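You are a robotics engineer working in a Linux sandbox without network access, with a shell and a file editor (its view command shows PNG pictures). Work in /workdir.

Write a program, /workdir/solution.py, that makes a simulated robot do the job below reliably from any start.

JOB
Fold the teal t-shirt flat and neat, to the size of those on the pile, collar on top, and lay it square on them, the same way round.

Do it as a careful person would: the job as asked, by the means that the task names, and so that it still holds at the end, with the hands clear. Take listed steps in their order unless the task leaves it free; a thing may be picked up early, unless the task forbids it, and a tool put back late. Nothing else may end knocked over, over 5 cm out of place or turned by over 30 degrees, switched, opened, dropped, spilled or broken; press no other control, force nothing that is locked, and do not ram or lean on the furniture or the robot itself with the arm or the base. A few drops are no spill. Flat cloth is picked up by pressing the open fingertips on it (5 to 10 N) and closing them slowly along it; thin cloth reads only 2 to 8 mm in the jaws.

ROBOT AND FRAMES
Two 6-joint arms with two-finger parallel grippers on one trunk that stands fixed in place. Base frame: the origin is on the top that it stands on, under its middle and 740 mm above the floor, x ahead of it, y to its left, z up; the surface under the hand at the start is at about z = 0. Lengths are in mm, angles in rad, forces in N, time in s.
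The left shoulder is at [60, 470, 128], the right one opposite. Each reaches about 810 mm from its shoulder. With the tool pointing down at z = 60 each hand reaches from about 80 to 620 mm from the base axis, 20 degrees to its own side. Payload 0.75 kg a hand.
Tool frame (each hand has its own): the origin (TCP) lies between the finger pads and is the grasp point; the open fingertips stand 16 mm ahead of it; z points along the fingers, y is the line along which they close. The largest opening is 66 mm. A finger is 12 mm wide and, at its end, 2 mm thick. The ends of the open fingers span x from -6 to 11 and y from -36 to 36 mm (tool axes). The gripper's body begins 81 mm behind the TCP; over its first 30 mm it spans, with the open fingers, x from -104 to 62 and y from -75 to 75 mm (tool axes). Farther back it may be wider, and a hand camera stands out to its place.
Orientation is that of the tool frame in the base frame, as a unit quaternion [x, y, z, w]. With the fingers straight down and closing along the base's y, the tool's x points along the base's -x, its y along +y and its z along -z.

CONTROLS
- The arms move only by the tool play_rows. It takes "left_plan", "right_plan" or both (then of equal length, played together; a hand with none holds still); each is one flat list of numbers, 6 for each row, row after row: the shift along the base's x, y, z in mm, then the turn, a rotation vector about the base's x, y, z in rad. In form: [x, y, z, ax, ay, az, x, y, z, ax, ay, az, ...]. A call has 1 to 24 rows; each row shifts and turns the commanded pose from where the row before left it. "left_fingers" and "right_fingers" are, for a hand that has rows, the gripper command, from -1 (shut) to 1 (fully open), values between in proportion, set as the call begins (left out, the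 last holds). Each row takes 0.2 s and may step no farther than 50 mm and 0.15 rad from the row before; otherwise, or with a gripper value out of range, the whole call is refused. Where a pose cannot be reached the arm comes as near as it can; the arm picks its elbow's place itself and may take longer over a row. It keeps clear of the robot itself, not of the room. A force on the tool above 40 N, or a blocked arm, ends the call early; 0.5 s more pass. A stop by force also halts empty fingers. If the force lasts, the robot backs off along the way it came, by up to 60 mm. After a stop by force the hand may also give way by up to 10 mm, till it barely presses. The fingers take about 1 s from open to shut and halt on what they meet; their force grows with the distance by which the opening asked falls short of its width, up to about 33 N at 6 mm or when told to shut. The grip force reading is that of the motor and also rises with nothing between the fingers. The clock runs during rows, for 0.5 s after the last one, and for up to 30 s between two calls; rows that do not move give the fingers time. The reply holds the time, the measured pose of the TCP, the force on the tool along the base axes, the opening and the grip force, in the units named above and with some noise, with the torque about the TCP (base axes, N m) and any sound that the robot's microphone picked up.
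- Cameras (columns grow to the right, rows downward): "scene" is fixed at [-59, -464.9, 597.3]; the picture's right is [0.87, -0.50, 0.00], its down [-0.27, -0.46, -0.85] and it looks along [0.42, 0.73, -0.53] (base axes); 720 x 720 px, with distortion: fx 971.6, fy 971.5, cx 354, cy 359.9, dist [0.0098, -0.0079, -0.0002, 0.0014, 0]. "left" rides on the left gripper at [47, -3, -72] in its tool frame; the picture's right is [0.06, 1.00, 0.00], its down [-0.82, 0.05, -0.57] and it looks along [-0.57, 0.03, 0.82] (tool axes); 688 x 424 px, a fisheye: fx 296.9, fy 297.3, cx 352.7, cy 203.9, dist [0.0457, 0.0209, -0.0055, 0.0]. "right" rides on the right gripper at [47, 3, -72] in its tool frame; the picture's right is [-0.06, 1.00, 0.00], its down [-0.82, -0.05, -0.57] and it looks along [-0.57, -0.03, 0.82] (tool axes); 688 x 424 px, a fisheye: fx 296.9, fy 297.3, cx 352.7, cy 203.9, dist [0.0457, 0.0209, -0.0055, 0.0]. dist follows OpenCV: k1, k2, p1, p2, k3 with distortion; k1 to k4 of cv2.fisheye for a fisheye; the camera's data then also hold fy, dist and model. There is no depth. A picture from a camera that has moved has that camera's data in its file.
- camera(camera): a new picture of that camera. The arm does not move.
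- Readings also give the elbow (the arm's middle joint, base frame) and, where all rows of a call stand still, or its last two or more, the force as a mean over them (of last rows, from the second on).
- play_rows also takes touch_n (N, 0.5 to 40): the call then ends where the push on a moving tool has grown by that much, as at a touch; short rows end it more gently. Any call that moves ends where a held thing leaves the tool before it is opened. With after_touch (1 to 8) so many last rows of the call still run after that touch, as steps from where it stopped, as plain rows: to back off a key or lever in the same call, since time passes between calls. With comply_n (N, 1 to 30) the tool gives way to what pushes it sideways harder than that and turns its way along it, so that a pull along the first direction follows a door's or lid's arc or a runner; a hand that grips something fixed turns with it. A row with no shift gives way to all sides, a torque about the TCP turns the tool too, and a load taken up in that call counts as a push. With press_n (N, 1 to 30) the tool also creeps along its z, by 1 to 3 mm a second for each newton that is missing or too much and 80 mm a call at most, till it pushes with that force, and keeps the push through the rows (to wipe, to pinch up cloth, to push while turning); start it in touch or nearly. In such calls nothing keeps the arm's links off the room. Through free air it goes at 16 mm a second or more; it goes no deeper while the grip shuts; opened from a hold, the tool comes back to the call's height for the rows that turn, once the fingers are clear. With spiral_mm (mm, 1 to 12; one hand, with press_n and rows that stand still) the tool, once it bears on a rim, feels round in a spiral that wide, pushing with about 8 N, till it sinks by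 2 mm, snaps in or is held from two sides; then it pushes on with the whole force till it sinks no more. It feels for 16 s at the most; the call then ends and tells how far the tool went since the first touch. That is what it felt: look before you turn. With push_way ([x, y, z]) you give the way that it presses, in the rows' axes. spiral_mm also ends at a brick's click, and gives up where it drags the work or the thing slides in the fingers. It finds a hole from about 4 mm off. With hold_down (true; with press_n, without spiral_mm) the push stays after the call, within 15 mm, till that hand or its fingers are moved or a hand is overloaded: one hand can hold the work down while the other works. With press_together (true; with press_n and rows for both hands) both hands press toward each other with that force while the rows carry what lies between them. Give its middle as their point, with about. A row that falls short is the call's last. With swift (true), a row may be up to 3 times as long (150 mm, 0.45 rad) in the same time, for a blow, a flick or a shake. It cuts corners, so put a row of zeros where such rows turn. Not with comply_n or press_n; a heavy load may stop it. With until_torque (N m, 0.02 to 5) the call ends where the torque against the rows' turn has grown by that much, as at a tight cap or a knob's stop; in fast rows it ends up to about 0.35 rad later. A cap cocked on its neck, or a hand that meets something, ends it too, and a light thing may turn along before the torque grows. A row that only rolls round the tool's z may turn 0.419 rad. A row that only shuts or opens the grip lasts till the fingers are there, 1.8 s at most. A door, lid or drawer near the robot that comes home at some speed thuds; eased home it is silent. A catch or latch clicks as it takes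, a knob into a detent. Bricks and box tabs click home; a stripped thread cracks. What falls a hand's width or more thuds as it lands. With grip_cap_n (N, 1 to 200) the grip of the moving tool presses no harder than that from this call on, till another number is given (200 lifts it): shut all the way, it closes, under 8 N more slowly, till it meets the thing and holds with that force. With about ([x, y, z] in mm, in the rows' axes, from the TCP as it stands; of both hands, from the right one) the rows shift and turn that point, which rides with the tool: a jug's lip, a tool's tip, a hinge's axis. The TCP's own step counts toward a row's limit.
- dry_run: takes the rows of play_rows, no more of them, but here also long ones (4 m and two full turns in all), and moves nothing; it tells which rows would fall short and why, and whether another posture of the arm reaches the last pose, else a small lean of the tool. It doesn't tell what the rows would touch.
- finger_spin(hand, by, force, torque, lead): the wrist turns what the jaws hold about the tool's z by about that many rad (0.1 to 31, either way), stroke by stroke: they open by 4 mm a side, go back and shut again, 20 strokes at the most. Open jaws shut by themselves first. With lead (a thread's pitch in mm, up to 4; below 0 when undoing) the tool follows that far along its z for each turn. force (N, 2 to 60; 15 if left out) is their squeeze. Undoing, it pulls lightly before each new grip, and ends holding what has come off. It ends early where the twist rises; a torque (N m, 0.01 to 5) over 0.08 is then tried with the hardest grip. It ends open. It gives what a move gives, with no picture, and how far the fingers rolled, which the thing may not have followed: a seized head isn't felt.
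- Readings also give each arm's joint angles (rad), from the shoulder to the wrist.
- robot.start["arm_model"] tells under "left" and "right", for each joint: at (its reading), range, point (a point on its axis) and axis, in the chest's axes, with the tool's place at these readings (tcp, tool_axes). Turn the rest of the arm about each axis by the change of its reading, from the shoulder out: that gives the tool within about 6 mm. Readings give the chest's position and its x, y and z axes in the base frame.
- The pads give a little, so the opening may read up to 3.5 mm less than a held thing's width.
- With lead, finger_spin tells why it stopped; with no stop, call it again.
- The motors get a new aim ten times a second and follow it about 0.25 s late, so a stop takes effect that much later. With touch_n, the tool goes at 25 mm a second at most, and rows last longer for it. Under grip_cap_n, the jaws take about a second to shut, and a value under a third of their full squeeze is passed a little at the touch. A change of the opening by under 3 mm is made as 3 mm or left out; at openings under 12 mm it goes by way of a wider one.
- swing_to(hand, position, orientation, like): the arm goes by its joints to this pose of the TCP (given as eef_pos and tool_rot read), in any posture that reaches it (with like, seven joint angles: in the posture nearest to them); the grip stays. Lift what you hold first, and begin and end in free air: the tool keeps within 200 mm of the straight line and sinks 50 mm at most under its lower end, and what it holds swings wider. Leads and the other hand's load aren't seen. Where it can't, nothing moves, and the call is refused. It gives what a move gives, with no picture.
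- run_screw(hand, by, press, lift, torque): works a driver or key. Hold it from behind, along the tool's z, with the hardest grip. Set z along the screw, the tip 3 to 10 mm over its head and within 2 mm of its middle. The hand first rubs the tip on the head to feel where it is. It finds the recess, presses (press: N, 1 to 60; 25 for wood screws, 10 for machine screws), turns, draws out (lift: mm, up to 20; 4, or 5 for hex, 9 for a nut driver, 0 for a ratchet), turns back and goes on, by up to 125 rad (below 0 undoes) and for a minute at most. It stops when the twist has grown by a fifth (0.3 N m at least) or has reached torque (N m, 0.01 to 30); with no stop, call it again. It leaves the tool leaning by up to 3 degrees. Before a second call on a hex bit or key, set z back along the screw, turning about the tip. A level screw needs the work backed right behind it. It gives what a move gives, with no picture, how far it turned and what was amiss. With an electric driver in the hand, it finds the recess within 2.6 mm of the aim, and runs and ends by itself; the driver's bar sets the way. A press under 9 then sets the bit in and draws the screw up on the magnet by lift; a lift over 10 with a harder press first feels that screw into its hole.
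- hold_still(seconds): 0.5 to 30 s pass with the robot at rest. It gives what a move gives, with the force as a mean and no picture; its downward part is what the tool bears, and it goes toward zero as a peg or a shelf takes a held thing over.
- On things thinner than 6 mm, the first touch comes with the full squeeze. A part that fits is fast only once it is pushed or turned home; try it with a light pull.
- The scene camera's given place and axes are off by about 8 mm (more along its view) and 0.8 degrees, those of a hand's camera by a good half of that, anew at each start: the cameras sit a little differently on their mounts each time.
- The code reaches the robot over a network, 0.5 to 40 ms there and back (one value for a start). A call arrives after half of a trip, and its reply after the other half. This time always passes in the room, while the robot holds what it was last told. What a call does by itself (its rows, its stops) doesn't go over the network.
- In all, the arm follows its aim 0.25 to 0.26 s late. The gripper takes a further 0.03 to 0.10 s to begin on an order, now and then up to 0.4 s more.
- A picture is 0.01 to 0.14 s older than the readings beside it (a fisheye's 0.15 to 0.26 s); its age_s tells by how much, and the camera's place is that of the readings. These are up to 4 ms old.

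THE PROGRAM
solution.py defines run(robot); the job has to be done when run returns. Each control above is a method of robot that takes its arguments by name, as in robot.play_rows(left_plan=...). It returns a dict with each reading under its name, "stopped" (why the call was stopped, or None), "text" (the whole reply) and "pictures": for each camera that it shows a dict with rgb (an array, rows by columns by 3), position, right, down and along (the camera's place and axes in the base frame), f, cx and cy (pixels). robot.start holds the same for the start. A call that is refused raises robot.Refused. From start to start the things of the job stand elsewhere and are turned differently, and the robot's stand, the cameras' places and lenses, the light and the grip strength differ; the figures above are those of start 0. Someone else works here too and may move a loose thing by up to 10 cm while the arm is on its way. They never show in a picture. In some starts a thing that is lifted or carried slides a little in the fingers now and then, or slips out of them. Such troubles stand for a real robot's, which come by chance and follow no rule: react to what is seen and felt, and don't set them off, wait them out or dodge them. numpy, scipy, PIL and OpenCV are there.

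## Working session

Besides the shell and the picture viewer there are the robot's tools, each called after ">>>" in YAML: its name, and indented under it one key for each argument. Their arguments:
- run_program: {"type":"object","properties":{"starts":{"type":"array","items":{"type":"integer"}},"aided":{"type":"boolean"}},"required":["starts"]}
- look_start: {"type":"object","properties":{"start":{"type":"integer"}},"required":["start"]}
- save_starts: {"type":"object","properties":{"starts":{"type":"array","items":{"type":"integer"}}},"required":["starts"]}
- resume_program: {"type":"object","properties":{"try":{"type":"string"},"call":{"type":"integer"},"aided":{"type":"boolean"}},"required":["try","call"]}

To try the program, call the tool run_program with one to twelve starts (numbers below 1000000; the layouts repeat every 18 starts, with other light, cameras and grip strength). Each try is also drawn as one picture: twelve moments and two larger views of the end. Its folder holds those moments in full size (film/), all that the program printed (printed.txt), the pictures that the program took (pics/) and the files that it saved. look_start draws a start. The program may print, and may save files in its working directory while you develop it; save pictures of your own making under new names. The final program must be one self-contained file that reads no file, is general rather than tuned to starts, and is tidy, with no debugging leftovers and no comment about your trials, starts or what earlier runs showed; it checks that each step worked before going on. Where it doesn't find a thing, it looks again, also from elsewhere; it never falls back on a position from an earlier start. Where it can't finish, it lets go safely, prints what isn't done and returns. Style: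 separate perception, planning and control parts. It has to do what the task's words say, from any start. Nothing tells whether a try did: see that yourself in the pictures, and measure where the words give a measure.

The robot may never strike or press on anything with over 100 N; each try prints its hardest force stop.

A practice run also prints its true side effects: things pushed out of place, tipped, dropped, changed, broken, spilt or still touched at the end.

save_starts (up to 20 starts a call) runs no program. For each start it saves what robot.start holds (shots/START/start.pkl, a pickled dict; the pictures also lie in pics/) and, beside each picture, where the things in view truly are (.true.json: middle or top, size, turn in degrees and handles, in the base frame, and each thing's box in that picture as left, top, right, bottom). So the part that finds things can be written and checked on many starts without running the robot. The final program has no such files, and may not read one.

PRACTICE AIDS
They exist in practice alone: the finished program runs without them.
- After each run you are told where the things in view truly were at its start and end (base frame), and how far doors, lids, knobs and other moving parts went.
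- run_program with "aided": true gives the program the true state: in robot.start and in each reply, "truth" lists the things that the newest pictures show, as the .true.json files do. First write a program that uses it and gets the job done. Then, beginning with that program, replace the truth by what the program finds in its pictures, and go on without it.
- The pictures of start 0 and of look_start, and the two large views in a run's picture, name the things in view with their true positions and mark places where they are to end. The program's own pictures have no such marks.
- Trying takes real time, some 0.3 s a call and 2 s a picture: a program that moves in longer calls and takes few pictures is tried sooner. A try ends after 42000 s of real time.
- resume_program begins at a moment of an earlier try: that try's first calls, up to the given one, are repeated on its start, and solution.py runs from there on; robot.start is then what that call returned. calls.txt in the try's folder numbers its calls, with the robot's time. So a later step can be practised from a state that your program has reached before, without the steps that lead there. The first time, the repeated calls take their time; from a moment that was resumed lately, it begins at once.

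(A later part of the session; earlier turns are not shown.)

```bash
cd /workdir/dev; cat build.sh debug.py e25.py mkclean.py t88.py t89.py t92.py; ls ../runs | tail -14; ls e*.py
```

```text
#!/bin/bash
cd /workdir/dev; cat src/[0-4]*.py debug.py "$@" > ../solution.py

# ---------------------------------------------------------------- development only
import pickle, time, zlib
T0 = time.time()
LAYOUT = {(312,22):0,(338,93):1,(220,99):2,(220,106):3,(330,46):4,(225,177):5,(305,108):6,(219,73):7,(205,139):8,(335,42):9,(285,159):10,(327,42):11,(327,69):12,(286,-5):13,(317,104):14,(342,35):15,(266,68):16,(322,146):17}
def plain(o):
    if isinstance(o, Rot): return ('Rot', o.as_quat())
    if hasattr(o, '__dataclass_fields__'): return (type(o).__name__, {k: plain(getattr(o, k)) for k in o.__dataclass_fields__})
    if isinstance(o, dict): return {k: plain(v) for k, v in o.items()}
    if isinstance(o, (list, tuple)): return [plain(v) for v in o]
    return o
def log(*a):
    with open('log.txt', 'a') as f: print(*a, file=f)
np.set_printoptions(suppress=True, precision=1, linewidth=200)
STAGES = dict(stretch='A', flatten='B', fold='J', crease='C', stack='K', unstack='U', drag='D', trouble='!', slip='S', start='')
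class LoggedJob(Job):
    def work_on_shirt(self):
        self.worker.stage = dict(stretch='B', flatten='J', fold='C', crease='K').get(self.history[-1], 'A')
        super().work_on_shirt()
    def look_at_stack(self):
        self.worker.stage = 'Y' if self.worker.stage == 'Z' else 'Z'
        return super().look_at_stack()
def logged(name):
    f = globals()[name]
    def g(*a):
        r = f(*a); log('   ', name, np.round(r, 2)); return r
    globals()[name] = g
logged('stacking_error'); logged('strip_error')
class Logged(Worker):
    count = 0
    stage = ''
    truth = None
    def __init__(self, robot):
        super().__init__(robot)
        self.truth = robot.start.get('truth')
        def picture(hand):
            r = robot.camera(camera=hand)
            self.truth = r.get('truth')
            return r['pictures'][hand]
        self.arms.picture = picture
        play = self.arms.play
        rows = robot.play_rows
        class Proxy:
            start = robot.start
            def __getattr__(_, name): return getattr(robot, name)
            def play_rows(_, **k):
                r = rows(**k)
                with open('moves.pkl', 'ab') as f: pickle.dump((self.stage, k, {a: b for a, b in r.items() if a not in ('pictures', 'truth')}), f)
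                return r
        with open('moves.pkl', 'ab') as f: pickle.dump(('start', {}, {a: b for a, b in robot.start.items() if a not in ('pictures', 'truth')}), f)
        self.arms.robot = Proxy()
        def played(*a, **k):
            try: play(*a, **k)
            finally:
                for key, v in self.arms.reading.items():
                    if 'reach' in key or 'sound' in key or 'heard' in key: log('   !!', self.stage, self.arms.reading['t'], key[:30], str(v)[:110])
        self.arms.play = played
    def own(self):
        for t in self.truth or []:
            if 'own_corners' in t: return t
    def note(self, what, *data):
        a = self.arms
        s = f"{self.stage} {what} t={a.reading['t']} w={time.time()-T0:.0f}"
        if what in ('pressed', 'shut', 'lifted', 'at'):
            for h, p in data[0].items():
                q = a.pose(h)
                s += f" | {h[0]} {np.round(p.tip).astype(int)} e={q.tip - p.tip} yaw={q.yaw:.0f} tilt={np.round(q.tilt).astype(int)} g={a.gap(h)} F={np.round(a.reading[h+'_force']).astype(int)}"
            log(s)
            if what == 'shut': self.legs = 0
            if what == 'at':
                self.legs += 1
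                if self.stage + str(self.legs) in getattr(self, 'scenes', ''): self.scene()
            return
        if what == 'plan': self.stage = STAGES[data[0].name]
        if what == 'plan': return log(s, data[0].name, 'cost', round(data[1]), 'end', [np.round(w.tip) for w in data[0].legs[-1][0][-1].values()])
        if what == 'aim': s += f" shift={np.ravel(data[2])} differs={100 * np.array(data[3])}"
        t = self.own()
        if what in ('survey', 'scene') and t: s += f" open={t['lies_open']} top={t['top_z']} own={np.round(t['own_corners']).astype(int).tolist()} neck={t['neck']}"
        log(s)
        self.count += 1
        data = list(data)
        with open(f'{self.count:03d}_{self.stage}_{what}.pkl', 'wb') as f:
            f.write(zlib.compress(pickle.dumps(plain(dict(data=data, room=self.room, mounts=self.mounts, truth=self.truth))), 1))
    def scene(self):
        p = self.arms.picture('scene')
        cv2.imwrite(f'{self.count:03d}_{self.stage}_scene{self.arms.reading["t"]}.jpg', p['rgb'][..., ::-1])
        t = self.own()
        if t: log(self.stage, 'scene', f"top={t['top_z']} own={np.round(t['own_corners']).astype(int).tolist()} neck={t['neck']}")
class W25(Logged):
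    def peek(self, name):
        views = [self.view(h) for h in HANDS]
        self.note(name, views)
        t, f = self.own(), self.room.pile.frame
        if not t: return 0.0
        log('   peek', name, 'neck', f.local(np.array(t['neck'])), 'own', f.local(np.array(t['own_corners'])).round().tolist())
        return f.local(np.array(t['neck']))[1]
    def carry(self, legs):
        if self.stage != 'K': return super().carry(legs)
        (mid, low), step = legs[5]
        super().carry(legs[:3]); self.peek('hang1')
        super().carry(legs[3:5] + [([mid], step)]); self.peek('mid1')
        super().carry([([low], step)]); off = self.peek('low1')
        shift = np.r_[-np.clip(off, -15, 15) * self.room.pile.frame.left, 0]; log('   shift', shift)
        super().carry([([mid], 20), legs[4], legs[3], legs[2]]); self.peek('hang2')
        again = [(plan_path(self.room, [{h: p.moved(shift) for h, p in poses.items()} for poses in path], firm=1.0)[0], s) for path, s in legs[2:5]]
        super().carry(again + [([mid], step)]); self.peek('mid2')
        super().carry([([low], step)]); self.peek('low2')
        super().carry(legs[6:])
def run(robot):
    job = LoggedJob(W25(robot))
    job.run()
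    print(''.join(STAGES[d] for d in job.history))
import glob, re
s = ''.join(open(f).read() for f in sorted(glob.glob('/workdir/dev/src/[0-4]*.py')))
s = s.replace("    def note(self, what, *data):\n        pass\n\n", "")
s = re.sub(r"\n *self\.note\(.*", "", s)
s = re.sub(r"\n+(# -{20})", r"\n\n\n\1", s)
open('/workdir/solution.py', 'w').write(s.rstrip('\n') + '\n')
for i, l in enumerate(s.split('\n')):
    if len(l) > 120: print('long', i + 1, len(l), l[:60])
print(len(s.split('\n')), 'lines')
exec(open('core.py').read())
import re
def parse(l):
    out={}
    for part in l.split('|')[1:]:
        A=[np.array(x.split(),float) for x in re.findall(r'\[([^\]]*)\]',part)]
        out[part.split()[0]]=dict(p=A[0],e=A[1],tilt=A[2],F=A[3],g=float(re.search(r'g=([\d.]+)',part)[1]),yaw=float(re.search(r'yaw=(\S+)',part)[1]))
    return out
rows=[]
for run in sys.argv[1:]:
  for D in sorted(glob.glob(f'/workdir/runs/{run}_start*')):
    try:
        fs=sorted(glob.glob(D+'/[0-9]*.pkl')); z=[f for f in fs if f.endswith('Z_pile.pkl')][0]; k=[f for f in fs if f.endswith('survey.pkl') and f<z][-1]
        L=[l for l in open(D+'/log.txt') if l.startswith('K ')]; L=L[max(i for i,l in enumerate(L) if l.startswith('K aim')):]; sh={}
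        for l in L:
            if l.startswith('K shut'): sh.update(parse(l))
        at=[parse(l) for l in L if l.startswith('K at')]
        d=rec(k); m=survey_map(d); S=Shirt.on(m); p=d['room'].pile; c=find_chest(m,p); cl=centre_line(S,c); h0=cl.local(np.array(own(d)['own_corners']))
        e=rec(z); h1=p.frame.local(np.array(own(e)['own_corners'])); sd=np.array([S.sides(c,p.length/2-a) for a in (50,220,390)]); mid=S.sides(cl,-111)
        tl,tr=(cl.local(sh[h]['p']+sh[h]['e']) for h in 'lr')
        rows.append(dict(run=run,s=D.split('start')[1],hL=h1[0,1],hR=h1[1,1],dL=h1[0,1]-h0[0,1],dR=h0[1,1]-h1[1,1],h0L=h0[0,1],h0R=h0[1,1],a0L=h0[0,0],a0R=h0[1,0],Lm=sd[1,0],Rm=sd[1,1],Lh=sd[2,0],Rh=sd[2,1],W=sd[1].sum(),insL=mid[0]-tl[1],insR=mid[1]+tr[1],
          gl=sh['l']['g'],gr=sh['r']['g'],gl2=at[2]['l']['g'],gr2=at[2]['r']['g'],gl5=at[5]['l']['g'],gr5=at[5]['r']['g'],ang=p.frame.angle,turn=p.frame.angle-cl.angle,obl=tl[0]-tr[0],
          reach=distance(p.frame.point(p.length/2+25,42),SHOULDER['left'][:2]),lean=at[3]['l']['tilt']@p.frame.left,rt1=np.linalg.norm(at[1]['r']['tilt']),rl1=at[1]['r']['tilt']@cl.left,
          dz=(at[3]['l']['p']+at[3]['l']['e']-at[3]['r']['p']-at[3]['r']['e'])[2]))
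    except Exception as e: print(D[-16:],repr(e))
pickle.dump(rows,open('/workdir/tmp/k.pkl','wb')); print(len(rows))
g=lambda k:np.array([r[k] for r in rows])
for x in list(rows[0])[2:]:
    print(f"{x:6} {g(x).mean():6.1f} {g(x).std():5.1f}",*[f"{y} r{np.corrcoef(g(x),g(y))[0,1]:5.2f} k{np.polyfit(g(x),g(y),1)[0]:6.2f}" for y in ('hR','dR','dL')])
for r in sorted(rows,key=lambda r:r['hR'])[:8]: print(r['run'],r['s'],int(r['s'])%18,*[f'{k}{r[k]:.0f}' for k in 'hR h0R hL h0L Rm Rh insR lean dz'.split()],*[f'{r[k]}' for k in 'gr gr2 gr5'.split()])
import pickle,numpy as np
np.set_printoptions(suppress=True,precision=2,linewidth=170)
rows=pickle.load(open('/workdir/tmp/k.pkl','rb'))
for r in rows: r['cre']=1.*(r['run']>='037'); r['open']=r['dL']+r['dR']; r['side']=(r['dR']-r['dL'])/2; r['dins']=r['insL']-r['insR']; r['ap']=r['W']-r['insL']-r['insR']; r['dg']=r['gl']-r['gr']; r['sg']=r['gl']+r['gr']; r['loph']=(r['Lh']-r['Rh'])/2; r['h0m']=(r['h0L']+r['h0R'])/2; r['da']=r['a0L']-r['a0R']
g=lambda k:np.array([r[k] for r in rows]); cen=lambda k:g(k)-g(k).mean()
def fit(y,X):
    A=np.array([cen(x) for x in X.split()]).T; k=np.linalg.lstsq(A,cen(y),rcond=None)[0]; res=cen(y)-A@k; e=res.std()*np.sqrt(np.diag(np.linalg.inv(A.T@A)))
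    print(y,*[f'{x} {a:.2f}({b:.2f})' for x,a,b in zip(X.split(),k,e)],'sd',cen(y).std().round(1),'->',res.std().round(1))
fit('dR','W insR gr Rh cre reach dz obl'); fit('hR','W insR gr h0R cre reach obl'); fit('dL','W insL gl Lh cre reach obl'); fit('open','W ap sg cre reach'); fit('side','W dins dg loph h0m reach obl dz da')
for a,b in ((4,5.7),(5.7,6.1),(6.1,6.5),(6.5,7),(7,9)):
    k=(g('gr')>=a)&(g('gr')<b); j=(g('gl')>=a)&(g('gl')<b); print(a,b,k.sum(),g('dR')[k].mean().round(),np.sort(g('dR')[k]).round()[-6:],'|',j.sum(),g('dL')[j].mean().round(),np.sort(g('dL')[j]).round()[-6:])
exec(open('core.py').read())
ims=[]
for D in sys.argv[1:]:
    for f in sorted(glob.glob(f'/workdir/runs/{D}/*survey.pkl'))[2:]:
        d=rec(f); m=survey_map(d); s=Shirt.on(m); p=d['room'].pile; c=find_chest(m,p)
        if c: print(D,f[-16:],f'err {strip_error(s,c,p):.2f}',str([s.sides(c,p.length/2-a).round().astype(int).tolist() for a in (50,130,220,300,390)]).replace(', ',','))
        ims.append(show(survey_map(d,Chart.around(Frame(s.points.mean(0),0.),500,420,1.25)),[],False,D[-6:]+f[-13:-10]))
montage(ims,'/workdir/tmp/m.jpg',5,310)
040_start850955
040_start967059
041_start109255
041_start199103
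041_start238771
041_start300188
041_start377370
041_start382200
041_start456501
041_start489180
041_start619809
041_start701449
041_start842290
041_start861921
e1.py
e10.py
e11.py
e12.py
e13.py
e14.py
e15.py
e16.py
e17.py
e18.py
e19.py
e2.py
e20.py
e21.py
e22.py
e23.py
e24.py
e25.py
e3.py
e4.py
e5.py
e8.py
e9.py
ed.py
ev.py
```

```bash
cd /workdir/dev; ls truth*; cat truth040.txt | head -30; cat t61.py; ls ../runs/040_start850955 ../runs/041_start109255 | head -80; cat ../shots/0/pics/*scene*.true.json | head -60
```

```text
truth015.txt
truth033.txt
truth035.txt
truth038.txt
truth040.txt
763255 144 -174 244 -127 243 -199 172 -134 193 -204 254 -165 154 -180 158 -179
850955 207 -163 261 -85 302 -158 198 -109 271 -186 314 -117 212 -158 213 -156
665502 88 -162 182 -79 184 -184 140 -118 142 -180 197 -163 98 -166 103 -166
462751 189 -240 292 -198 292 -270 189 -184 227 -257 298 -224 196 -240 202 -238
161200 131 -213 209 -138 235 -207 156 -160 171 -202 231 -167 137 -217 142 -214
724444 141 -260 231 -241 213 -392 160 -206 183 -299 254 -266 150 -261 154 -261
552852 129 -230 216 -134 224 -232 141 -170 177 -249 232 -182 133 -229 137 -228
448887 148 -250 250 -270 202 -335 207 -209 188 -258 254 -293 147 -255 153 -257
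967059 72 -234 170 -255 140 -323 113 -196 107 -261 180 -272 83 -235 85 -235
676622 109 -211 182 -168 230 -239 149 -153 163 -237 214 -176 116 -207 119 -206
170835 86 -221 194 -236 153 -318 136 -192 115 -269 190 -262 90 -224 95 -226
115500 120 -206 228 -219 183 -310 173 -168 165 -224 223 -245 128 -210 131 -211
# truth (typed in) in the pile's frame
exec(open('/workdir/dev/core.py').read())
run=sys.argv[1]; R=[]
for l in open(f'truth{run}.txt'):
    s,*v=l.split(); v=np.array(v,float).reshape(-1,2)
    p=rec(glob.glob(f'/workdir/runs/{run}_start{s}/*Z_pile.pkl')[0])['room'].pile
    f=Frame(v[6],p.frame.angle); L=f.local(v)
    r=np.r_[p.frame.angle,L[0],L[5],L[5][1]-L[0][1],L[1],L[2],L[3],L[4],-L[7]]; R.append(r)
    print(f'{s:>7}',*[f'{x:5.0f}' for x in r])
print('   mean',*[f'{x:5.0f}' for x in np.mean(R,0)]); print('     sd',*[f'{x:5.0f}' for x in np.std(R,0)])
print('       ',*[f'{x:>5}' for x in 'ang midA midB nA nB n-mid hLa hLb hRa hRb s1a s1b s2a s2b pmA pmB'.split()])
../runs/040_start850955:
029_K_pile.pkl
032_K_survey.pkl
043_Z_pile.pkl
calls.txt
film
film.png
log.txt
pics
printed.txt
solution.py

../runs/041_start109255:
001__first.pkl
002__pile.pkl
003_A_survey.pkl
004_A_aim.pkl
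005_B_survey.pkl
006_B_aim.pkl
007_J_survey.pkl
008_J_aim.pkl
009_C_survey.pkl
010_K_pile.pkl
011_K_survey.pkl
012_K_aim.pkl
013_K_hang1.pkl
014_K_mid1.pkl
015_K_low1.pkl
016_K_hang2.pkl
017_K_mid2.pkl
018_K_low2.pkl
019_Z_pile.pkl
020_Y_pile.pkl
calls.txt
film
film.png
log.txt
moves.pkl
pics
printed.txt
solution.py
{"time_s": 0.0, "things": [{"name": "teal t-shirt", "centre": [312.0, 22.0, 24.0], "corners": [[367.0, -72.0, 4.0], [411.0, 88.0, 34.0], [201.0, 86.0, 11.0], [201.0, -67.0, 6.0]], "top_z": 69.0, "own_corners": [[281.0, 36.0, 1.0], [272.0, 12.0, 1.0], [329.0, -67.0, 1.0], [214.0, 90.0, 1.0]], "lies_open": 0.25, "neck": [322.0, 68.0, 1.0], "box": [281, 436, 558, 696]}, {"name": "folded teal t-shirt", "centre": [137.0, -228.0, 49.0], "corners": [[55.0, -335.0, 48.0], [253.0, -284.0, 54.0], [188.0, -110.0, 56.0], [6.0, -204.0, 49.0]], "top_z": 60.0, "box": [367, 706, 466, 728]}, {"name": "folded teal t-shirt", "centre": [143.0, -226.0, 29.0], "corners": [[64.0, -335.0, 30.0], [260.0, -281.0, 33.0], [191.0, -108.0, 36.0], [13.0, -205.0, 31.0]], "top_z": 39.0}, {"name": "folded teal t-shirt", "centre": [135.0, -223.0, 9.0], "corners": [[52.0, -327.0, 11.0], [248.0, -282.0, 16.0], [188.0, -108.0, 17.0], [7.0, -196.0, 12.0]], "top_z": 19.0}, {"name": "lint roller", "centre": [503.0, 508.0, 25.0], "size": [217.0, 51.0, 51.0], "yaw": -78.0, "tilt": 0, "foot_top_z": [0.0, 51.0], "handles": [[492.0, 563.0, 25.0]], "box": [283, 237, 415, 321]}]}
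```

```bash
cd /workdir/dev; cmp ../solution.py clean_040.py && echo "solution = clean_040"; cat ed.py core.py; cat fake2.py | head -80; cat pick.py
```

```text
solution = clean_040
def sub(p,*pairs):
    p='/workdir/dev/'+p; s=open(p).read()
    for a,b in pairs:
        assert a in s,(p,a)
        s=s.replace(a,b)
    open(p,'w').write(s)
def between(p,a,b,new):
    p='/workdir/dev/'+p; s=open(p).read(); i=s.index(a); j=s.index(b,i) if b else len(s)
    open(p,'w').write(s[:i]+new+s[j:])
import glob, pickle, time, sys, os
for _f in sorted(glob.glob('/workdir/dev/src/[0-4]*.py')): exec(compile(open(_f).read(), _f, 'exec'))
sys.path.insert(0,'/workdir/dev')
from mont import montage
np.set_printoptions(suppress=True,precision=1,linewidth=170)
def show(m, pts=(), mask=None, text=''):
    T=m.rgb[...,::-1].copy()
    if mask is not False: cv2.drawContours(T,cv2.findContours((m.cloth if mask is None else mask).astype(np.uint8),cv2.RETR_LIST,cv2.CHAIN_APPROX_NONE)[0],-1,(0,255,255),1)
    for p,c in pts:
        i=-m.chart.frame.local(p)/m.chart.cell; cv2.circle(T,(int(round(i[1])),int(round(i[0]))),3,c,1)
    cv2.putText(T,text,(3,T.shape[0]-6),0,.5,(0,0,255),1)
    return T
import zlib
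def unplain(o):
    if isinstance(o, tuple) and len(o) == 2 and isinstance(o[0], str):
        if o[0] == 'Rot': return Rot.from_quat(o[1])
        cls = globals()[o[0]]
        return cls(**{k: unplain(v) for k, v in o[1].items() if k in cls.__dataclass_fields__})
    if isinstance(o, dict): return {k: unplain(v) for k, v in o.items()}
    if isinstance(o, list): return [unplain(v) for v in o]
    return o
def rec(f): return unplain(pickle.loads(zlib.decompress(open(f, 'rb').read())))
def own(d):
    for t in d['truth'] or []:
        if 'own_corners' in t: return t
def survey_map(d, chart=None, hide=True):
    return draw_map(d['data'][0], d['mounts'], chart or TABLE_CHART, d['room'].table + 5, d['room'] if hide else None)
import json
def layout(n):
    th={}
    for c in ['scene','left','right']:
        for t in json.load(open(f'/workdir/shots/{n}/pics/000_{c}.true.json'))['things']: th[(t['name'],tuple(t['centre']))]=t
    p=max([t for t in th.values() if 'folded' in t['name']],key=lambda t:t['top_z']); c=np.array(p['corners'])[:,:2]; cs=c[np.argsort(c[:,0])]; d=cs[2]+cs[3]-cs[0]-cs[1]
    f=Frame(c.mean(0),heading(d)); f=Frame(f.point(7),f.angle)
    return Room(p['top_z']-60,Frame(np.array([580.,0]),0.),Pile(f,213,176,p['top_z']-3))
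def plain(o):
    if isinstance(o, Rot): return ('Rot', o.as_quat())
    if hasattr(o, '__dataclass_fields__'): return (type(o).__name__, {k: plain(getattr(o, k)) for k in o.__dataclass_fields__})
    if isinstance(o, dict): return {k: plain(v) for k, v in o.items()}
    if isinstance(o, (list, tuple)): return [plain(v) for v in o]
    return o

def aimed(fs): return [(g.centre,c) for x in fs if 'aim' in x for g,c in zip(rec(x)['data'][1].values(),((0,0,255),(255,0,0)))]
# rendered kinematic stand-in: python3 fake2.py START [stages]; shirt drawings follow the releases
import pickle, json, numpy as np, sys, os, importlib.util, cv2, math, shutil, time
from scipy.spatial.transform import Rotation as Rot
exec(open('/workdir/dev/lib0.py').read())
TEAL=(62,145,138)
def assets():
    f='/workdir/tmp/assets.pkl'
    if os.path.exists(f): return pickle.load(open(f,'rb'))
    def rect(s,name,z,c,ang):
        files,v,*_=pickle.load(open(f'/workdir/runs/006_start{s}/ba.pkl','rb')); k=[j for j,f in enumerate(files) if f.endswith(name+'.pkl')][0]
        pic=pickle.load(open(f'/workdir/runs/006_start{s}/c_{name}.pkl','rb'))['pic']; R=Rot.from_rotvec(v[k,:3],degrees=True)
        pic=dict(pic,position=pic['position']+v[k,3:],**{a:R.apply(pic[a]) for a in ('right','down','along')})
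        A,B=np.meshgrid(np.arange(-200,200.),np.arange(-200,200.),indexing='ij'); t=math.radians(ang)
        P=np.stack([c[0]+A*math.cos(t)-B*math.sin(t),c[1]+A*math.sin(t)+B*math.cos(t),A*0+z],-1); uv=project(pic,P).astype(np.float32)
        im=cv2.remap(pic['rgb'],uv[...,0],uv[...,1],1); g=im.astype(float); m=((g[...,1]-g[...,0])/(g[...,1]+g[...,0]+15)>.2)
        from scipy import ndimage
        m=ndimage.binary_fill_holes(ndimage.binary_closing(m,iterations=2)); l,_=ndimage.label(m); return im,l==l[200,200]
    pile=rect(5,'right_11',49,(214,-157),37.5); m=np.zeros((400,400),np.uint8)
    cv2.fillPoly(m,[np.array([(200+b,200+a) for a,b in [(-107,-85),(-107,85),(85,90),(107,52),(97,0),(107,-52),(85,-90)]])],1)
    im=pile[0].copy(); im[~pile[1]]=np.median(im[pile[1]],0)
    a=dict(pile=(im,m>0),heap=rect(5,'left_00',10,(225,177),48)); pickle.dump(a,open(f,'wb')); return a
AS=assets()
def drawing(poly,chest=None):
    im=np.zeros((800,800,3),np.uint8); im[:]=np.median(AS['pile'][0][AS['pile'][1]],0); m=np.zeros((800,800),np.uint8)
    if chest is not None: o=int(chest)+200; im[o+100:o+300,300:500]=AS['pile'][0][100:300,100:300]
    cv2.fillPoly(m,[np.array([(400+b,400+a) for a,b in poly],np.int32)],1); return im,m>0
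def sym(half): return half+[(a,-b) for a,b in half[::-1]]
FLAT=sym([(200,0),(210,52),(175,125),(95,240),(15,200),(45,155),(-210,155)])
STRIP=sym([(200,0),(210,52),(190,80),(-210,80)])
SHAPES=dict(A=drawing(sym([(150,225),(100,225),(95,155),(-150,155)])),flat=drawing(FLAT,103),back=drawing(FLAT),strip=drawing(STRIP,103),backstrip=drawing(STRIP),
    side=drawing([(200,0),(210,52),(175,125),(95,240),(15,200),(45,155),(-210,155),(-210,-90),(190,-90),(210,-52)]),
    side2=drawing([(a,-b) for a,b in [(200,0),(210,52),(175,125),(95,240),(15,200),(45,155),(-210,155),(-210,-90),(190,-90),(210,-52)]]),
    packet=AS['pile'],backpacket=drawing(sym([(97,0),(107,52),(85,90),(-107,90)])),heap=AS['heap'])
class Fake:
    class Refused(Exception): pass
    def __init__(s, n, script):
        s.start=pickle.load(open(f'/workdir/shots/{n}/start.pkl','rb')); th={}
        for c in ['scene','left','right']:
            for t in json.load(open(f'/workdir/shots/{n}/pics/000_{c}.true.json'))['things']: th[(t['name'],tuple(t['centre']))]=t
        s.start['truth']=s.truth=list(th.values()); s.st=dict(s.start,text=''); s.script=list(script); s.log=[]
        t=[t for t in s.truth if 'own_corners' in t][0]; c=np.array(t['own_corners']); d=c[3]-c[2]
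        s.shirt=('heap',t['centre'][:2],math.degrees(math.atan2(d[1],d[0]))-90,4)
        p=max([t for t in s.truth if 'folded' in t['name']],key=lambda t:t['top_z']); c=np.array(p['corners'])[:,:2]; c=c[np.argsort(c[:,0])]; d=c[2]+c[3]-c[0]-c[1]
        s.pile=('pile',p['centre'][:2],math.degrees(math.atan2(d[1],d[0])),56)
        s.cam={}; s.shut=False; rng=np.random.default_rng(0)
        s.table=np.clip(np.array([190,180,160])+cv2.GaussianBlur(rng.normal(0,40,(900,900)),(0,0),3)[...,None],0,255).astype(np.uint8); s.table[(WALL+400)//2:]=(100,112,130)
        for h in HANDS:
            p=s.start['pictures'][h]; R=Rot.from_quat(s.st[h+'_tool_rot']); r,c=np.indices((424,688)); x=(c-p['cx'])/p['f']; y=(r-p['cy'])/p['fy']; rr=np.hypot(x,y)+1e-9
            T=np.linspace(0,1.5,500); th=np.interp(rr,T*np.polyval(np.r_[p['dist'][::-1],1],T**2),T)
            ray=np.stack([np.sin(th)*x/rr,np.sin(th)*y/rr,np.cos(th)],-1); ax=R.inv().apply(np.array([p[k] for k in ('right','down','along')]))
            m=(np.hypot(c-352,r-204)>345).astype(np.uint8)
            for o in (-1,1):
                uv=project(p,np.array(s.st[h+'_eef_pos'])+R.apply([6,33.5*o,16])); cv2.fillPoly(m,[(np.array([[0,0],[-4,28],[55,300],[400,300],[400,60],[145,56]])*[o,1]+uv).astype(np.int32)],1)
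            s.cam[h]=(R.inv().apply(p['position']-np.array(s.st[h+'_eef_pos'])),ax,ray@ax,m>0,p)
    def tips(s): return {h:np.array(s.st[h+'_eef_pos'])+Rot.from_quat(s.st[h+'_tool_rot']).apply([0,0,16]) for h in HANDS}
    def play_rows(s, **k):
        s.st=dict(s.st); n=0; hs=[h for h in HANDS if h+'_plan' in k]
        for h in HANDS:
            if h in hs:
                r=np.reshape(k[h+'_plan'],(-1,6)); n=len(r); assert 0<n<=24
                assert np.linalg.norm(r[:,:3],axis=1).max()<=50 and np.linalg.norm(r[:,3:],axis=1).max()<=.15, (np.linalg.norm(r[:,:3],axis=1).max(), np.linalg.norm(r[:,3:],axis=1).max())
                R=Rot.from_quat(s.st[h+'_tool_rot']); p=np.array(s.st[h+'_eef_pos'])
                for v in r:
                    R=Rot.from_rotvec(v[3:])*R; p=p+v[:3]; q=ik(h,p,R)
                    if h=='right' and -470+305.9*math.sin(q[1])*math.sin(q[0])<-500: s.st['elbow reach']=f'{p.round()} {-470+305.9*math.sin(q[1])*math.sin(q[0]):.0f}'
                    if q[6]>603 or q[4]>2.2 or abs(q[5])>3.05: s.st[h+' hand out of reach']=f'{p.round()} {q.round(2)}'
                if 'press_n' in k: p[2]=1-R.apply([0,0,16])[2]
                s.st[h+'_eef_pos']=list(p); s.st[h+'_tool_rot']=list(R.as_quat())
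                if h+'_fingers' in k: assert abs(k[h+'_fingers'])<=1; s.st[h+'_finger_gap']=max(6,33*(k[h+'_fingers']+1))
            else: assert h+'_fingers' not in k
        shut=any(s.st[h+'_finger_gap']<7 for h in HANDS)
        if s.shut and not shut and s.script: s.shirt=s.script.pop(0)(s,s.tips())
        s.shut=shut; s.st['t']=round(s.st['t']+.2*n+.5,1); out=s.st; s.st={k:v for k,v in s.st.items() if 'reach' not in k}
        return out
    def hold_still(s,seconds): return s.st
    def camera(s, camera):
        if camera=='scene': return dict(pictures=s.start['pictures'],truth=s.truth)
        off,ax,ray,mask,p=s.cam[camera]; R=Rot.from_quat(s.st[camera+'_tool_rot']); pos=np.array(s.st[camera+'_eef_pos'])+R.apply(off); d=ray@R.as_matrix().T
        hit=lambda z:(pos[:2]+d[...,:2]*((z-pos[2])/np.minimum(d[...,2:],-1e-3))).clip(-5e3,5e3).astype(np.float32)
        P=hit(0); im=cv2.remap(s.table,(P[...,1]+900)/2,(P[...,0]+400)/2,1,borderMode=cv2.BORDER_REPLICATE)
import random,sys,glob
used={int(f.split('start')[1]) for f in glob.glob('/workdir/runs/*_start*')}
print([next(n for n in iter(lambda:random.randrange(1000,55000)*18+int(l),0) if n not in used) for l in sys.argv[1:]])
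```

```bash
cd /workdir/dev; cat t35.py t55.py t27.py ev.py; python3 t35.py 040 2>&1 | tail -16; python3 t35.py 038 2>&1 | tail -16
```

```text
# first strips of a run
exec(open('/workdir/dev/core.py').read())
ims=[]
for D in sorted(glob.glob(f'/workdir/runs/{sys.argv[1]}_start*')):
    fs=sorted(glob.glob(D+'/*K_survey.pkl'))
    if not fs: continue
    for f in fs[:int(sys.argv[2]) if sys.argv[2:] else 1]:
        d=rec(f); m=survey_map(d); s=Shirt.on(m); p=d['room'].pile; c=find_chest(m,p); v=[l.strip()[8:] for l in open(D+'/log.txt') if l.startswith('variant')][:1]
        txt=f"{D[-6:]} {v} h{own(d)['top_z']-d['room'].table:.0f}" if own(d) else D[-6:]
        if c:
            a,b=c.local(s.points).T
            print(txt, 'len',[round(np.ptp(a[abs(b-l)<6])) if (abs(b-l)<6).any() else 0 for l in (-65,0,65)], f'err {strip_error(s,c,p):.0f}', str([s.sides(c,p.length/2-a).round().astype(int).tolist() for a in (50,130,220,300,390)]).replace(', ',','))
        else: print(txt,'no chest')
        ims.append(show(survey_map(d,Chart.around(Frame(s.points.mean(0),0.),500,330,1.25)),[],False,txt.replace("'",'')))
montage(ims,'/workdir/tmp/m.jpg',7 if len(ims)>12 else 6,230)
# outline of the finished stack (surface-projected) against the pile's own outline
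exec(open('/workdir/dev/t27.py').read().split("if __name__")[0])
def ext(d,p,z,least):
    H,m=surface(d,p,z); mask=blob(ndimage.binary_opening(m.cloth&(H>p.top+least),iterations=4))
    mask=ndimage.binary_fill_holes(mask)
    a,b=p.frame.local(m.chart.place(np.argwhere(mask))).T
    L=[b[abs(a-s)<8].max(initial=0) for s in (60,0,-60)]; R=[-b[abs(a-s)<8].min(initial=0) for s in (60,0,-60)]
    return np.array([a.max(),a.min(),b.max(),-b.min(),*L,*R])
def sil(d,p,z):
    m=draw_map(d['data'][0],d['mounts'],Chart.around(p.frame,300,300,1.),z); a,b=p.frame.local(Shirt.on(m).points).T
    return np.array([a.max(),a.min(),b.max(),-b.min()])
rows=[]
for s,f in finals(sys.argv[1],sys.argv[2:]):
    d=rec(f); p=d['room'].pile; k=rec(sorted(glob.glob(os.path.dirname(f)+'/*K_pile.pkl'))[-1])
    r=np.r_[sil(k,p,p.top-8),sil(d,p,p.top+15),ext(d,p,p.top+25,6)]; rows.append(r); print(f'{s:>7}',*[f'{x:5.0f}' for x in r])
print('   mean',*[f'{x:5.0f}' for x in np.mean(rows,0)]); print('       ',*[f'{x:>5}' for x in 'pF pB pL pR F B L R tF tB tL tR L60 L0 L-60 R60 R0 R-60'.split()])
exec(open('/workdir/dev/core.py').read())
def sweep(views,chart,heights):
    cost=[]
    G=[cv2.cvtColor(v.rgb,cv2.COLOR_RGB2GRAY).astype(np.float32) for v in views]
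    G=[cv2.GaussianBlur(g,(0,0),.8)-cv2.GaussianBlur(g,(0,0),4) for g in G]; G=[g/np.sqrt(cv2.GaussianBlur(g*g,(0,0),5)+1) for g in G]
    for z in heights:
        P=chart.points(z); S=[v.sample(g,P) for v,g in zip(views,G)]; W=[v.sample(v.clear*255,P)>250 for v in views]
        num=sum(S[i]*S[j]*(W[i]&W[j]) for i,j in itertools.combinations(range(len(S)),2)); den=sum((W[i]&W[j])*1. for i,j in itertools.combinations(range(len(S)),2))
        cost.append(cv2.GaussianBlur(num.astype(np.float32),(0,0),7/chart.cell)/(cv2.GaussianBlur(den,(0,0),7/chart.cell)+.05))
    return heights[np.argmax(cost,0)].astype(np.float32)
def surface(d,p,z):
    ch=Chart.around(p.frame,290,290,1.0); H=sweep(d['data'][0],ch,np.arange(z-35,z+35,1.5)); H=ndimage.median_filter(H,11)
    P=np.dstack([ch.points(),H]); ch2=replace(ch); ch2.points=lambda h:P
    return H,draw_map(d['data'][0],d['mounts'],ch2,0)
def finals(run,S=()):
    """first Z look after each stacking"""
    for s in S or sorted([f.split('start')[1] for f in glob.glob(f'/workdir/runs/{run}_start*')],key=int):
        fs=sorted(glob.glob(f'/workdir/runs/{run}_start{s}/[0-9]*.pkl'))
        for a,b in zip(fs,fs[1:]):
            if b.endswith(os.environ.get('ST','Z')+'_pile.pkl') and not a.endswith(b[-10:]): yield s,b
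if __name__=='__main__':
  ims=[]
  for s,f in finals(sys.argv[1],sys.argv[2:]):
    d=rec(f); p=d['room'].pile; H,m=surface(d,p,p.top+25); c=145; core=H[c-85:c+80,c-70:c+70]-p.top
    top=draw_map(d['data'][0],d['mounts'],Chart.around(p.frame,290,290,1.0),p.top+22); im=show(top,[],False,f'{s} L{int(s)%18}'); cv2.rectangle(im,(int(c-p.width/2),int(c-p.length/2)),(int(c+p.width/2),int(c+p.length/2)),(0,0,255),1); ims.append(im)
    im=cv2.applyColorMap(np.clip((H-p.top)*5,0,255).astype(np.uint8),cv2.COLORMAP_JET); im[~m.cloth]=255; ims.append(im)
    ch=find_chest(top,p); t=own(d); txt=f"{s} L{int(s)%18} h{np.percentile(core,[5,50,95]).round().astype(int)} sd {core.std():.1f}"
    if ch: txt+=f" print {p.frame.local(ch.origin).round().astype(int)} {ch.angle-p.frame.angle:.0f} err {stacking_error(top,ch,p):.0f}"
    if t:
        q=max([t for t in d['truth'] if 'folded' in t['name']],key=lambda t:t['top_z']); L=lambda x:p.frame.local(x).round().astype(int).tolist()
        txt+=f" thick {t['top_z']-q['top_z']:.0f} neck {L(t['neck'])} hem {L(t['own_corners'][:2])} sl {L(t['own_corners'][2:])}"
    print(txt)
  montage(ims,'/workdir/tmp/m.jpg',6,265)
# rebuilds *_K_survey.pkl and *_Z_pile.pkl of clean runs from their pictures
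exec(open('/workdir/dev/core.py').read())
from multiprocessing import Pool
REF={v.hand:v for v in rec('/workdir/runs/019_start868606/001__first.pkl')['data'][0]}
def load(f):
    h=f.split('_')[-1][:-4]; p=json.load(open(f[:-4]+'.json')); p['rgb']=cv2.imread(f)[...,::-1].copy(); r=REF[h]
    A=r.tool.inv().apply(r.axes); o=r.tool.inv().apply(r.position-r.tcp)
    tool=Rot.align_vectors(np.array([p[k] for k in ('right','down','along')]),A)[0]
    return View.of(h,p,np.array(p['position'])-tool.apply(o),tool)
def do(D):
    fs=[f for f in sorted(glob.glob(D+'/pics/*.png')) if '/000_' not in f and 'scene' not in f]
    V=[load(f) for f in fs]; seq=''.join(v.hand[0] for v in V)
    i=seq.index('lrlrlrlrrrr'); first=V[i:i+8]
    mounts,places=adjust_mounts(first,{h:find_mount([v for v in first if v.hand==h]) for h in HANDS})
    V=[mounts[v.hand].corrected(v) for v in V]; room=Room()
    room.wall=find_wall(draw_map(V[i:i+8],mounts,TABLE_CHART,0)) or room.wall
    r=find_pile(V[i:i+8],mounts,places); room.pile=find_folded(draw_map(V[i+8:i+11],mounts,Chart.around(r.frame,460,460,1.),r.top),r.top); room.table=r.top-55
    def save(n,name,views): open(f'{D}/{n:03d}_{name}.pkl','wb').write(zlib.compress(pickle.dumps(plain(dict(data=[views],room=room,mounts=mounts,truth=None))),1))
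    import re
    for m in list(re.finditer('rrrlll',seq))[1:]:
        k=m.start(); p=room.pile; fr=find_chest(draw_map(V[k:k+3],mounts,Chart.around(p.frame,460,460,1.),p.top),p)
        if fr: room.pile=replace(p,frame=fr)
        save(k,'K_pile',V[k:k+3]); save(k+3,'K_survey',V[k+3:k+6])
    if seq.endswith('rrr'): save(len(V),'Z_pile',V[-3:])
    open(D+'/log.txt','a').close()
    return D[-6:],len(seq)
if __name__=='__main__':
    print(Pool(4).map(do,sorted(glob.glob(f'/workdir/runs/{sys.argv[1]}_start*'))))
115500 len [429, 426, 438] err 0 [[80,80],[83,86],[85,82],[84,81],[83,84]]
161200 len [430, 420, 427] err 0 [[68,83],[76,95],[82,78],[85,73],[93,72]]
170835 len [432, 427, 437] err 0 [[82,79],[86,84],[88,77],[85,76],[81,79]]
448887 len [435, 430, 430] err 0 [[69,85],[78,91],[84,77],[83,79],[79,81]]
462751 len [431, 424, 433] err 0 [[86,67],[89,71],[91,71],[89,75],[86,75]]
552852 len [421, 425, 430] err 0 [[77,79],[84,86],[89,79],[92,74],[93,72]]
665502 len [421, 421, 415] err 0 [[72,79],[84,79],[87,76],[91,72],[94,67]]
676622 len [432, 427, 436] err 0 [[83,79],[88,79],[92,78],[88,77],[88,76]]
724444 len [425, 424, 439] err 1 [[84,77],[88,85],[96,88],[93,88],[87,87]]
763255 len [427, 424, 434] err 1 [[84,74],[88,76],[95,75],[94,71],[93,69]]
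850955 len [413, 418, 430] err 0 [[87,64],[92,67],[95,66],[89,73],[83,78]]
967059 len [432, 423, 432] err 0 [[75,85],[82,88],[85,82],[81,82],[80,85]]
117944 len [425, 421, 435] err 0 [[88,75],[92,77],[94,76],[90,76],[83,79]]
163094 len [425, 425, 437] err 0 [[78,83],[86,83],[90,80],[87,78],[84,77]]
276023 len [427, 419, 430] err 0 [[86,74],[90,77],[93,75],[88,76],[91,75]]
t35508 len [433, 425, 430] err 0 [[79,83],[88,81],[93,78],[92,75],[89,75]]
355877 len [430, 419, 431] err 0 [[72,82],[77,93],[85,80],[86,78],[88,79]]
487404 len [429, 426, 438] err 0 [[83,73],[90,75],[95,75],[93,75],[92,74]]
614056 len [433, 431, 442] err 0 [[77,85],[84,88],[88,82],[84,81],[83,82]]
t70663 len [426, 424, 439] err 0 [[78,81],[82,85],[86,81],[84,84],[82,85]]
723939 len [428, 426, 438] err 1 [[93,73],[98,72],[101,70],[99,69],[100,68]]
774567 len [426, 421, 422] err 1 [[79,78],[86,81],[91,73],[90,69],[95,67]]
803432 len [429, 427, 438] err 1 [[90,73],[94,75],[96,74],[97,72],[90,71]]
811389 len [429, 428, 439] err 0 [[75,88],[80,90],[80,84],[81,81],[84,79]]
```

```bash
cd /workdir/dev; python3 t89.py; python3 - <<'E'
import glob,re
n=0;G=[]
for D in sorted(glob.glob('/workdir/runs/0[1-4]*_start*')):
    try: L=[l for l in open(D+'/log.txt') if l.startswith('K shut')]
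    except: continue
    if not L or D[14:17]<'016': continue
    g=[[(p.split()[0],float(re.search(r'g=([\d.]+)',p)[1])) for p in l.split('|')[1:]] for l in L]
    G.append(dict(g[0]))
    if len(g)>1: print(D[14:],g)
import numpy as np
for h in 'lr': print(h,np.sort([g[h] for g in G]))
E
grep -n "press_n" ../runs/040_start724444/calls.txt | head -5; head -c 1500 ../runs/040_start724444/calls.txt
```

```text
dR W 0.95(0.27) insR -0.78(0.55) gr -10.18(2.62) Rh 0.55(0.21) cre -4.50(3.77) reach -0.02(0.03) dz 0.60(0.48) obl 1.01(0.71) sd 19.3 -> 15.4
hR W -0.99(0.30) insR 0.80(0.58) gr 10.54(2.69) h0R 0.99(0.21) cre 5.58(3.98) reach 0.00(0.03) obl -1.41(0.74) sd 22.8 -> 16.1
dL W -0.52(0.22) insL -0.16(0.33) gl -3.45(2.50) Lh -0.02(0.17) cre -7.22(3.09) reach -0.12(0.02) obl -0.86(0.54) sd 16.7 -> 12.8
open W -0.06(0.22) ap 0.75(0.32) sg -5.50(1.97) cre -11.20(4.53) reach -0.12(0.03) sd 22.3 -> 18.7
side W 0.85(0.14) dins -0.40(0.26) dg 7.39(1.81) loph -0.45(0.19) h0m 0.32(0.21) reach 0.07(0.02) obl 0.47(0.49) dz 0.54(0.33) da 0.03(0.15) sd 14.2 -> 10.4
4 5.7 8 50.0 [43. 50. 53. 56. 60. 95.] | 1 42.0 [42.]
5.7 6.1 8 36.0 [25. 34. 38. 39. 48. 70.] | 1 45.0 [45.]
6.1 6.5 18 38.0 [46. 55. 55. 67. 72. 76.] | 12 28.0 [38. 38. 45. 46. 46. 46.]
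6.5 7 34 27.0 [46. 49. 49. 49. 50. 51.] | 46 24.0 [48. 49. 51. 53. 64. 69.]
7 9 21 26.0 [37. 39. 41. 42. 42. 68.] | 29 25.0 [38. 40. 41. 45. 49. 64.]
037_start983138 [[('l', 7.4), ('r', 7.0)], [('l', 7.2), ('r', 5.9)]]
039_start425135 [[('l', 5.9), ('r', 6.1)], [('l', 6.9), ('r', 6.9)]]
l [5.2 5.9 6.  6.1 6.2 6.2 6.2 6.2 6.3 6.3 6.3 6.3 6.4 6.4 6.4 6.5 6.5 6.5
 6.5 6.5 6.5 6.5 6.5 6.5 6.5 6.5 6.5 6.5 6.6 6.6 6.6 6.6 6.6 6.7 6.7 6.7
 6.7 6.7 6.7 6.7 6.7 6.7 6.7 6.7 6.7 6.7 6.8 6.8 6.8 6.8 6.8 6.8 6.8 6.8
 6.8 6.8 6.8 6.9 6.9 6.9 7.  7.  7.  7.  7.  7.  7.  7.  7.1 7.1 7.1 7.1
 7.2 7.2 7.2 7.2 7.3 7.3 7.3 7.3 7.4 7.4 7.4 7.4 7.6 7.7 7.8 8.1 8.2 8.2
 8.4 8.4 8.8]
r [5.2 5.2 5.3 5.4 5.5 5.5 5.6 5.6 5.8 5.8 5.8 5.9 5.9 5.9 6.  6.1 6.1 6.1
 6.1 6.1 6.1 6.1 6.2 6.2 6.2 6.2 6.2 6.2 6.3 6.3 6.4 6.4 6.4 6.4 6.5 6.5
 6.5 6.5 6.5 6.5 6.5 6.5 6.5 6.5 6.5 6.5 6.5 6.6 6.6 6.6 6.6 6.6 6.6 6.7
 6.7 6.7 6.7 6.7 6.7 6.7 6.7 6.8 6.8 6.8 6.8 6.8 6.8 6.9 7.  7.  7.  7.
 7.  7.  7.  7.  7.1 7.1 7.1 7.2 7.2 7.2 7.4 7.4 7.5 7.6 7.7 7.8 7.8 7.8
 8.3 8.4 8.6]
1 4.0 s play_rows
2 4.1 s camera
3 4.1 s camera
4 7.5 s play_rows
5 7.5 s camera
6 7.6 s camera
7 10.8 s play_rows
8 10.8 s camera
9 10.8 s camera
10 14.2 s play_rows
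11 14.2 s camera
12 14.3 s camera
13 22.9 s play_rows
14 22.9 s camera
15 25.2 s play_rows
16 25.2 s camera
17 27.5 s play_rows
18 27.5 s camera
19 31.2 s play_rows
20 31.2 s camera
21 34.5 s play_rows
22 34.5 s camera
23 37.7 s play_rows
24 37.8 s camera
25 46.3 s play_rows
26 46.4 s camera
27 46.4 s camera
28 47.8 s play_rows
29 49.0 s play_rows
30 50.5 s play_rows
31 57.0 s play_rows
32 58.2 s play_rows
33 62.4 s play_rows
34 67.1 s play_rows
35 68.0 s play_rows
36 69.7 s play_rows
37 71.5 s play_rows
38 76.2 s play_rows
39 76.2 s camera
40 79.5 s play_rows
41 79.5 s camera
42 82.8 s play_rows
43 82.8 s camera
44 94.0 s play_rows
45 94.9 s play_rows
46 95.0 s camera
47 95.0 s camera
48 96.4 s play_rows
49 97.6 s play_rows
50 99.1 s play_rows
51 101.4 s play_rows
52 102.6 s play_rows
53 107.5 s play_rows
54 112.9 s play_rows
55 113.8 s play_rows
56 115.2 s play_rows
57 116.1 s play_rows
58 117.8 s play_rows
59 123.9 s play_rows
60 125.0 s play_rows
61 125.0 s camera
62 128.3 s play_rows
63 128.3 s camera
64 131.5 s play_rows
65 131.5 s camera
66 142.6 s play_rows
67 145.7 s play_rows
68 145.7 s camera
69 145.8 s camera
70 147.2 s play_rows
71 148.3 s play_rows
72 149.8 s play_rows
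73 156.4 s play_rows
74 157.5 s play_rows
75 161.3 s play_rows
76 162.6 s play_rows
77 165.6 s play_rows
78 168.3 s play_rows
79 16
```

```bash
cd /workdir/dev; (python3 t55.py 040 > ../tmp/a.txt &  python3 t55.py 038 > ../tmp/b.txt & ST=Y python3 t55.py 041 > ../tmp/c.txt; wait); cat ../tmp/a.txt ../tmp/b.txt ../tmp/c.txt; python3 t27.py 040
```

```text
 115500   114  -111    94    93   113  -115    88   102   113  -116    90    99    87    87    83    94    96    79
 161200   112  -112    94    92   111  -118    93    89   112  -105    94    90    90    87    80    87    81    81
 170835   113  -111    93    94   115  -114    90   105   115  -116    89   109    81    87    84   108    94    78
 448887   114  -109    95    93   118  -109    89    93   119  -110    90    95    88    86    89    80    88    81
 462751   113  -110    95    93   113  -117    91    96   113  -117    94    98    91    91    82    96    92    80
 552852   111  -111    91    94   112  -116    93    95   113  -117    91    98    90    87    79    91    95    86
 665502   113  -111    94    91   109  -119   101    94   106   -97   101    96   101    86    82    95    89    79
 676622   112  -112    92    94   110  -116    91   109   111  -105    94   106    93    85    84   106    96    84
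 724444   111  -111    92    95   111  -119   101   129   112  -108    96   128    90    93    91   128   116   100
 763255   114  -110    93    93   113  -114   101    89   112  -110    95    86    87    90    82    86    84    82
 850955   113  -110    91    94   120  -111    85   103   121  -113    85   105    82    77    77   100    96    86
 967059   115  -110    95    92   115  -117    88   103   120  -118    89   104    85    84    84   103    89    90
   mean   113  -111    93    93   113  -115    93   101   114  -111    92   101    89    87    83    98    93    84
           pF    pB    pL    pR     F     B     L     R    tF    tB    tL    tR   L60    L0  L-60   R60    R0  R-60
  35508   112  -112    95    92   113  -120    95   105   113  -119    94    97    94    89    90    97    94    83
  70663   114  -110    94    93   110  -116    88   101   111  -107    89   100    85    89    86    96    93    87
 117944   112  -112    92    95   111  -111    97    93   110  -113    98    90    98    94    86    89    81    80
 163094   111  -111    92    94   114  -109    91    98   114  -103    87    99    86    87    82    93    90    85
 276023   113  -110    94    93   116  -111    88    94   116   -95    83    96    81    81    83    93    91    78
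 355877   113  -110    91    94   118  -106    82    94   119  -106    80    94    77    76    76    93    87    79
 487404   111  -111    93    93   112  -122    91    99   113  -117    91    98    90    88    82    98    87    88
 614056   112  -111    95    92   115  -114    92    84   117  -111    95    87    91    94    91    87    84    81
 723939   113  -111    92    95   112  -117    91   104   112  -119    92   108    80    87    79   105   101    90
 774567   114  -110    93    94   111  -121    85    91   110  -100    83    94    79    80    81    94    86    78
 803432   113  -110    94    93   109  -115    86   102   109  -117    81   101    79    77    77    98   100    89
 811389   112  -112    95    93   114  -113    99    82   115  -111   101    85    97    94    91    83    79    79
   mean   113  -111    93    93   113  -115    90    96   113  -110    90    96    86    86    84    94    89    83
           pF    pB    pL    pR     F     B     L     R    tF    tB    tL    tR   L60    L0  L-60   R60    R0  R-60
 109255   112  -112    93    94   110  -116    88   103   107  -102    86   103    84    86    81    98    99    89
 199103   150  -110    98    92   113  -116    84    91   114  -110    85    92    79    83    80    89    87    84
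 238771   114  -109    93    93   110  -112    91   100   110  -113    95   101    86    88    83    85    94    84
 300188   112  -111    93    93   110  -119    90    82   111  -103    89    82    87    85    80    82    79    72
 377370   113  -110    95    92   113  -119    89    92   114  -119    92    94    81    86    80    90    84    78
 382200   111  -111    93    93   107  -114    93    94   108  -111    96    97    90    89    81    96    89    81
 456501   114  -110    94    94   116  -119    91    97   117  -117    92    98    74    83    81    94    95    84
 489180   114  -110    94    92   112  -113    88    88   112  -114    91    87    79    88    81    86    81    79
 619809   113  -112    93    94   110  -111    84    92   109  -111    82    91    79    81    78    90    85    81
 701449   113  -110    92    94   114  -110    88    83   114  -110    90    86    87    88    83    86    81    79
 842290   112  -112    92    95   114  -117    86    95   115  -118    90    97    83    85    87    97    93    82
 861921   113  -112    92    95   110  -120    92   119   111   -92    95   124    77    95    85   124   114    89
   mean   116  -111    94    93   112  -116    89    95   112  -110    90    96    82    86    82    93    90    82
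           pF    pB    pL    pR     F     B     L     R    tF    tB    tL    tR   L60    L0  L-60   R60    R0  R-60
115500 L12 h[12 17 26] sd 4.6 print [-4  2] -1 err 10
161200 L10 h[12 21 29] sd 5.2 print [-1  2] -2 err 9
170835 L15 h[12 20 26] sd 4.3 print [0 4] 0 err 13
448887 L3 h[14 21 27] sd 4.3 print [6 6] -1 err 9
462751 L7 h[16 23 31] sd 4.8 print [-1 -4] -1 err 8
552852 L0 h[13 20 26] sd 4.7 print [-1 -2] 0 err 8
665502 L6 h[ 8 14 21] sd 3.9 print [-4 -7] -5 err 17
676622 L2 h[12 17 23] sd 3.9 print [-3 -6] -3 err 16
724444 L16 h[17 23 28] sd 3.7 print [0 2] 0 err 36
763255 L1 h[12 20 28] sd 5.5 print [-2 -5] 0 err 9
850955 L5 h[11 20 29] sd 6.0 print [  4 -27] -9 err 45
967059 L9 h[14 18 26] sd 5.5 print [0 3] -3 err 10
```

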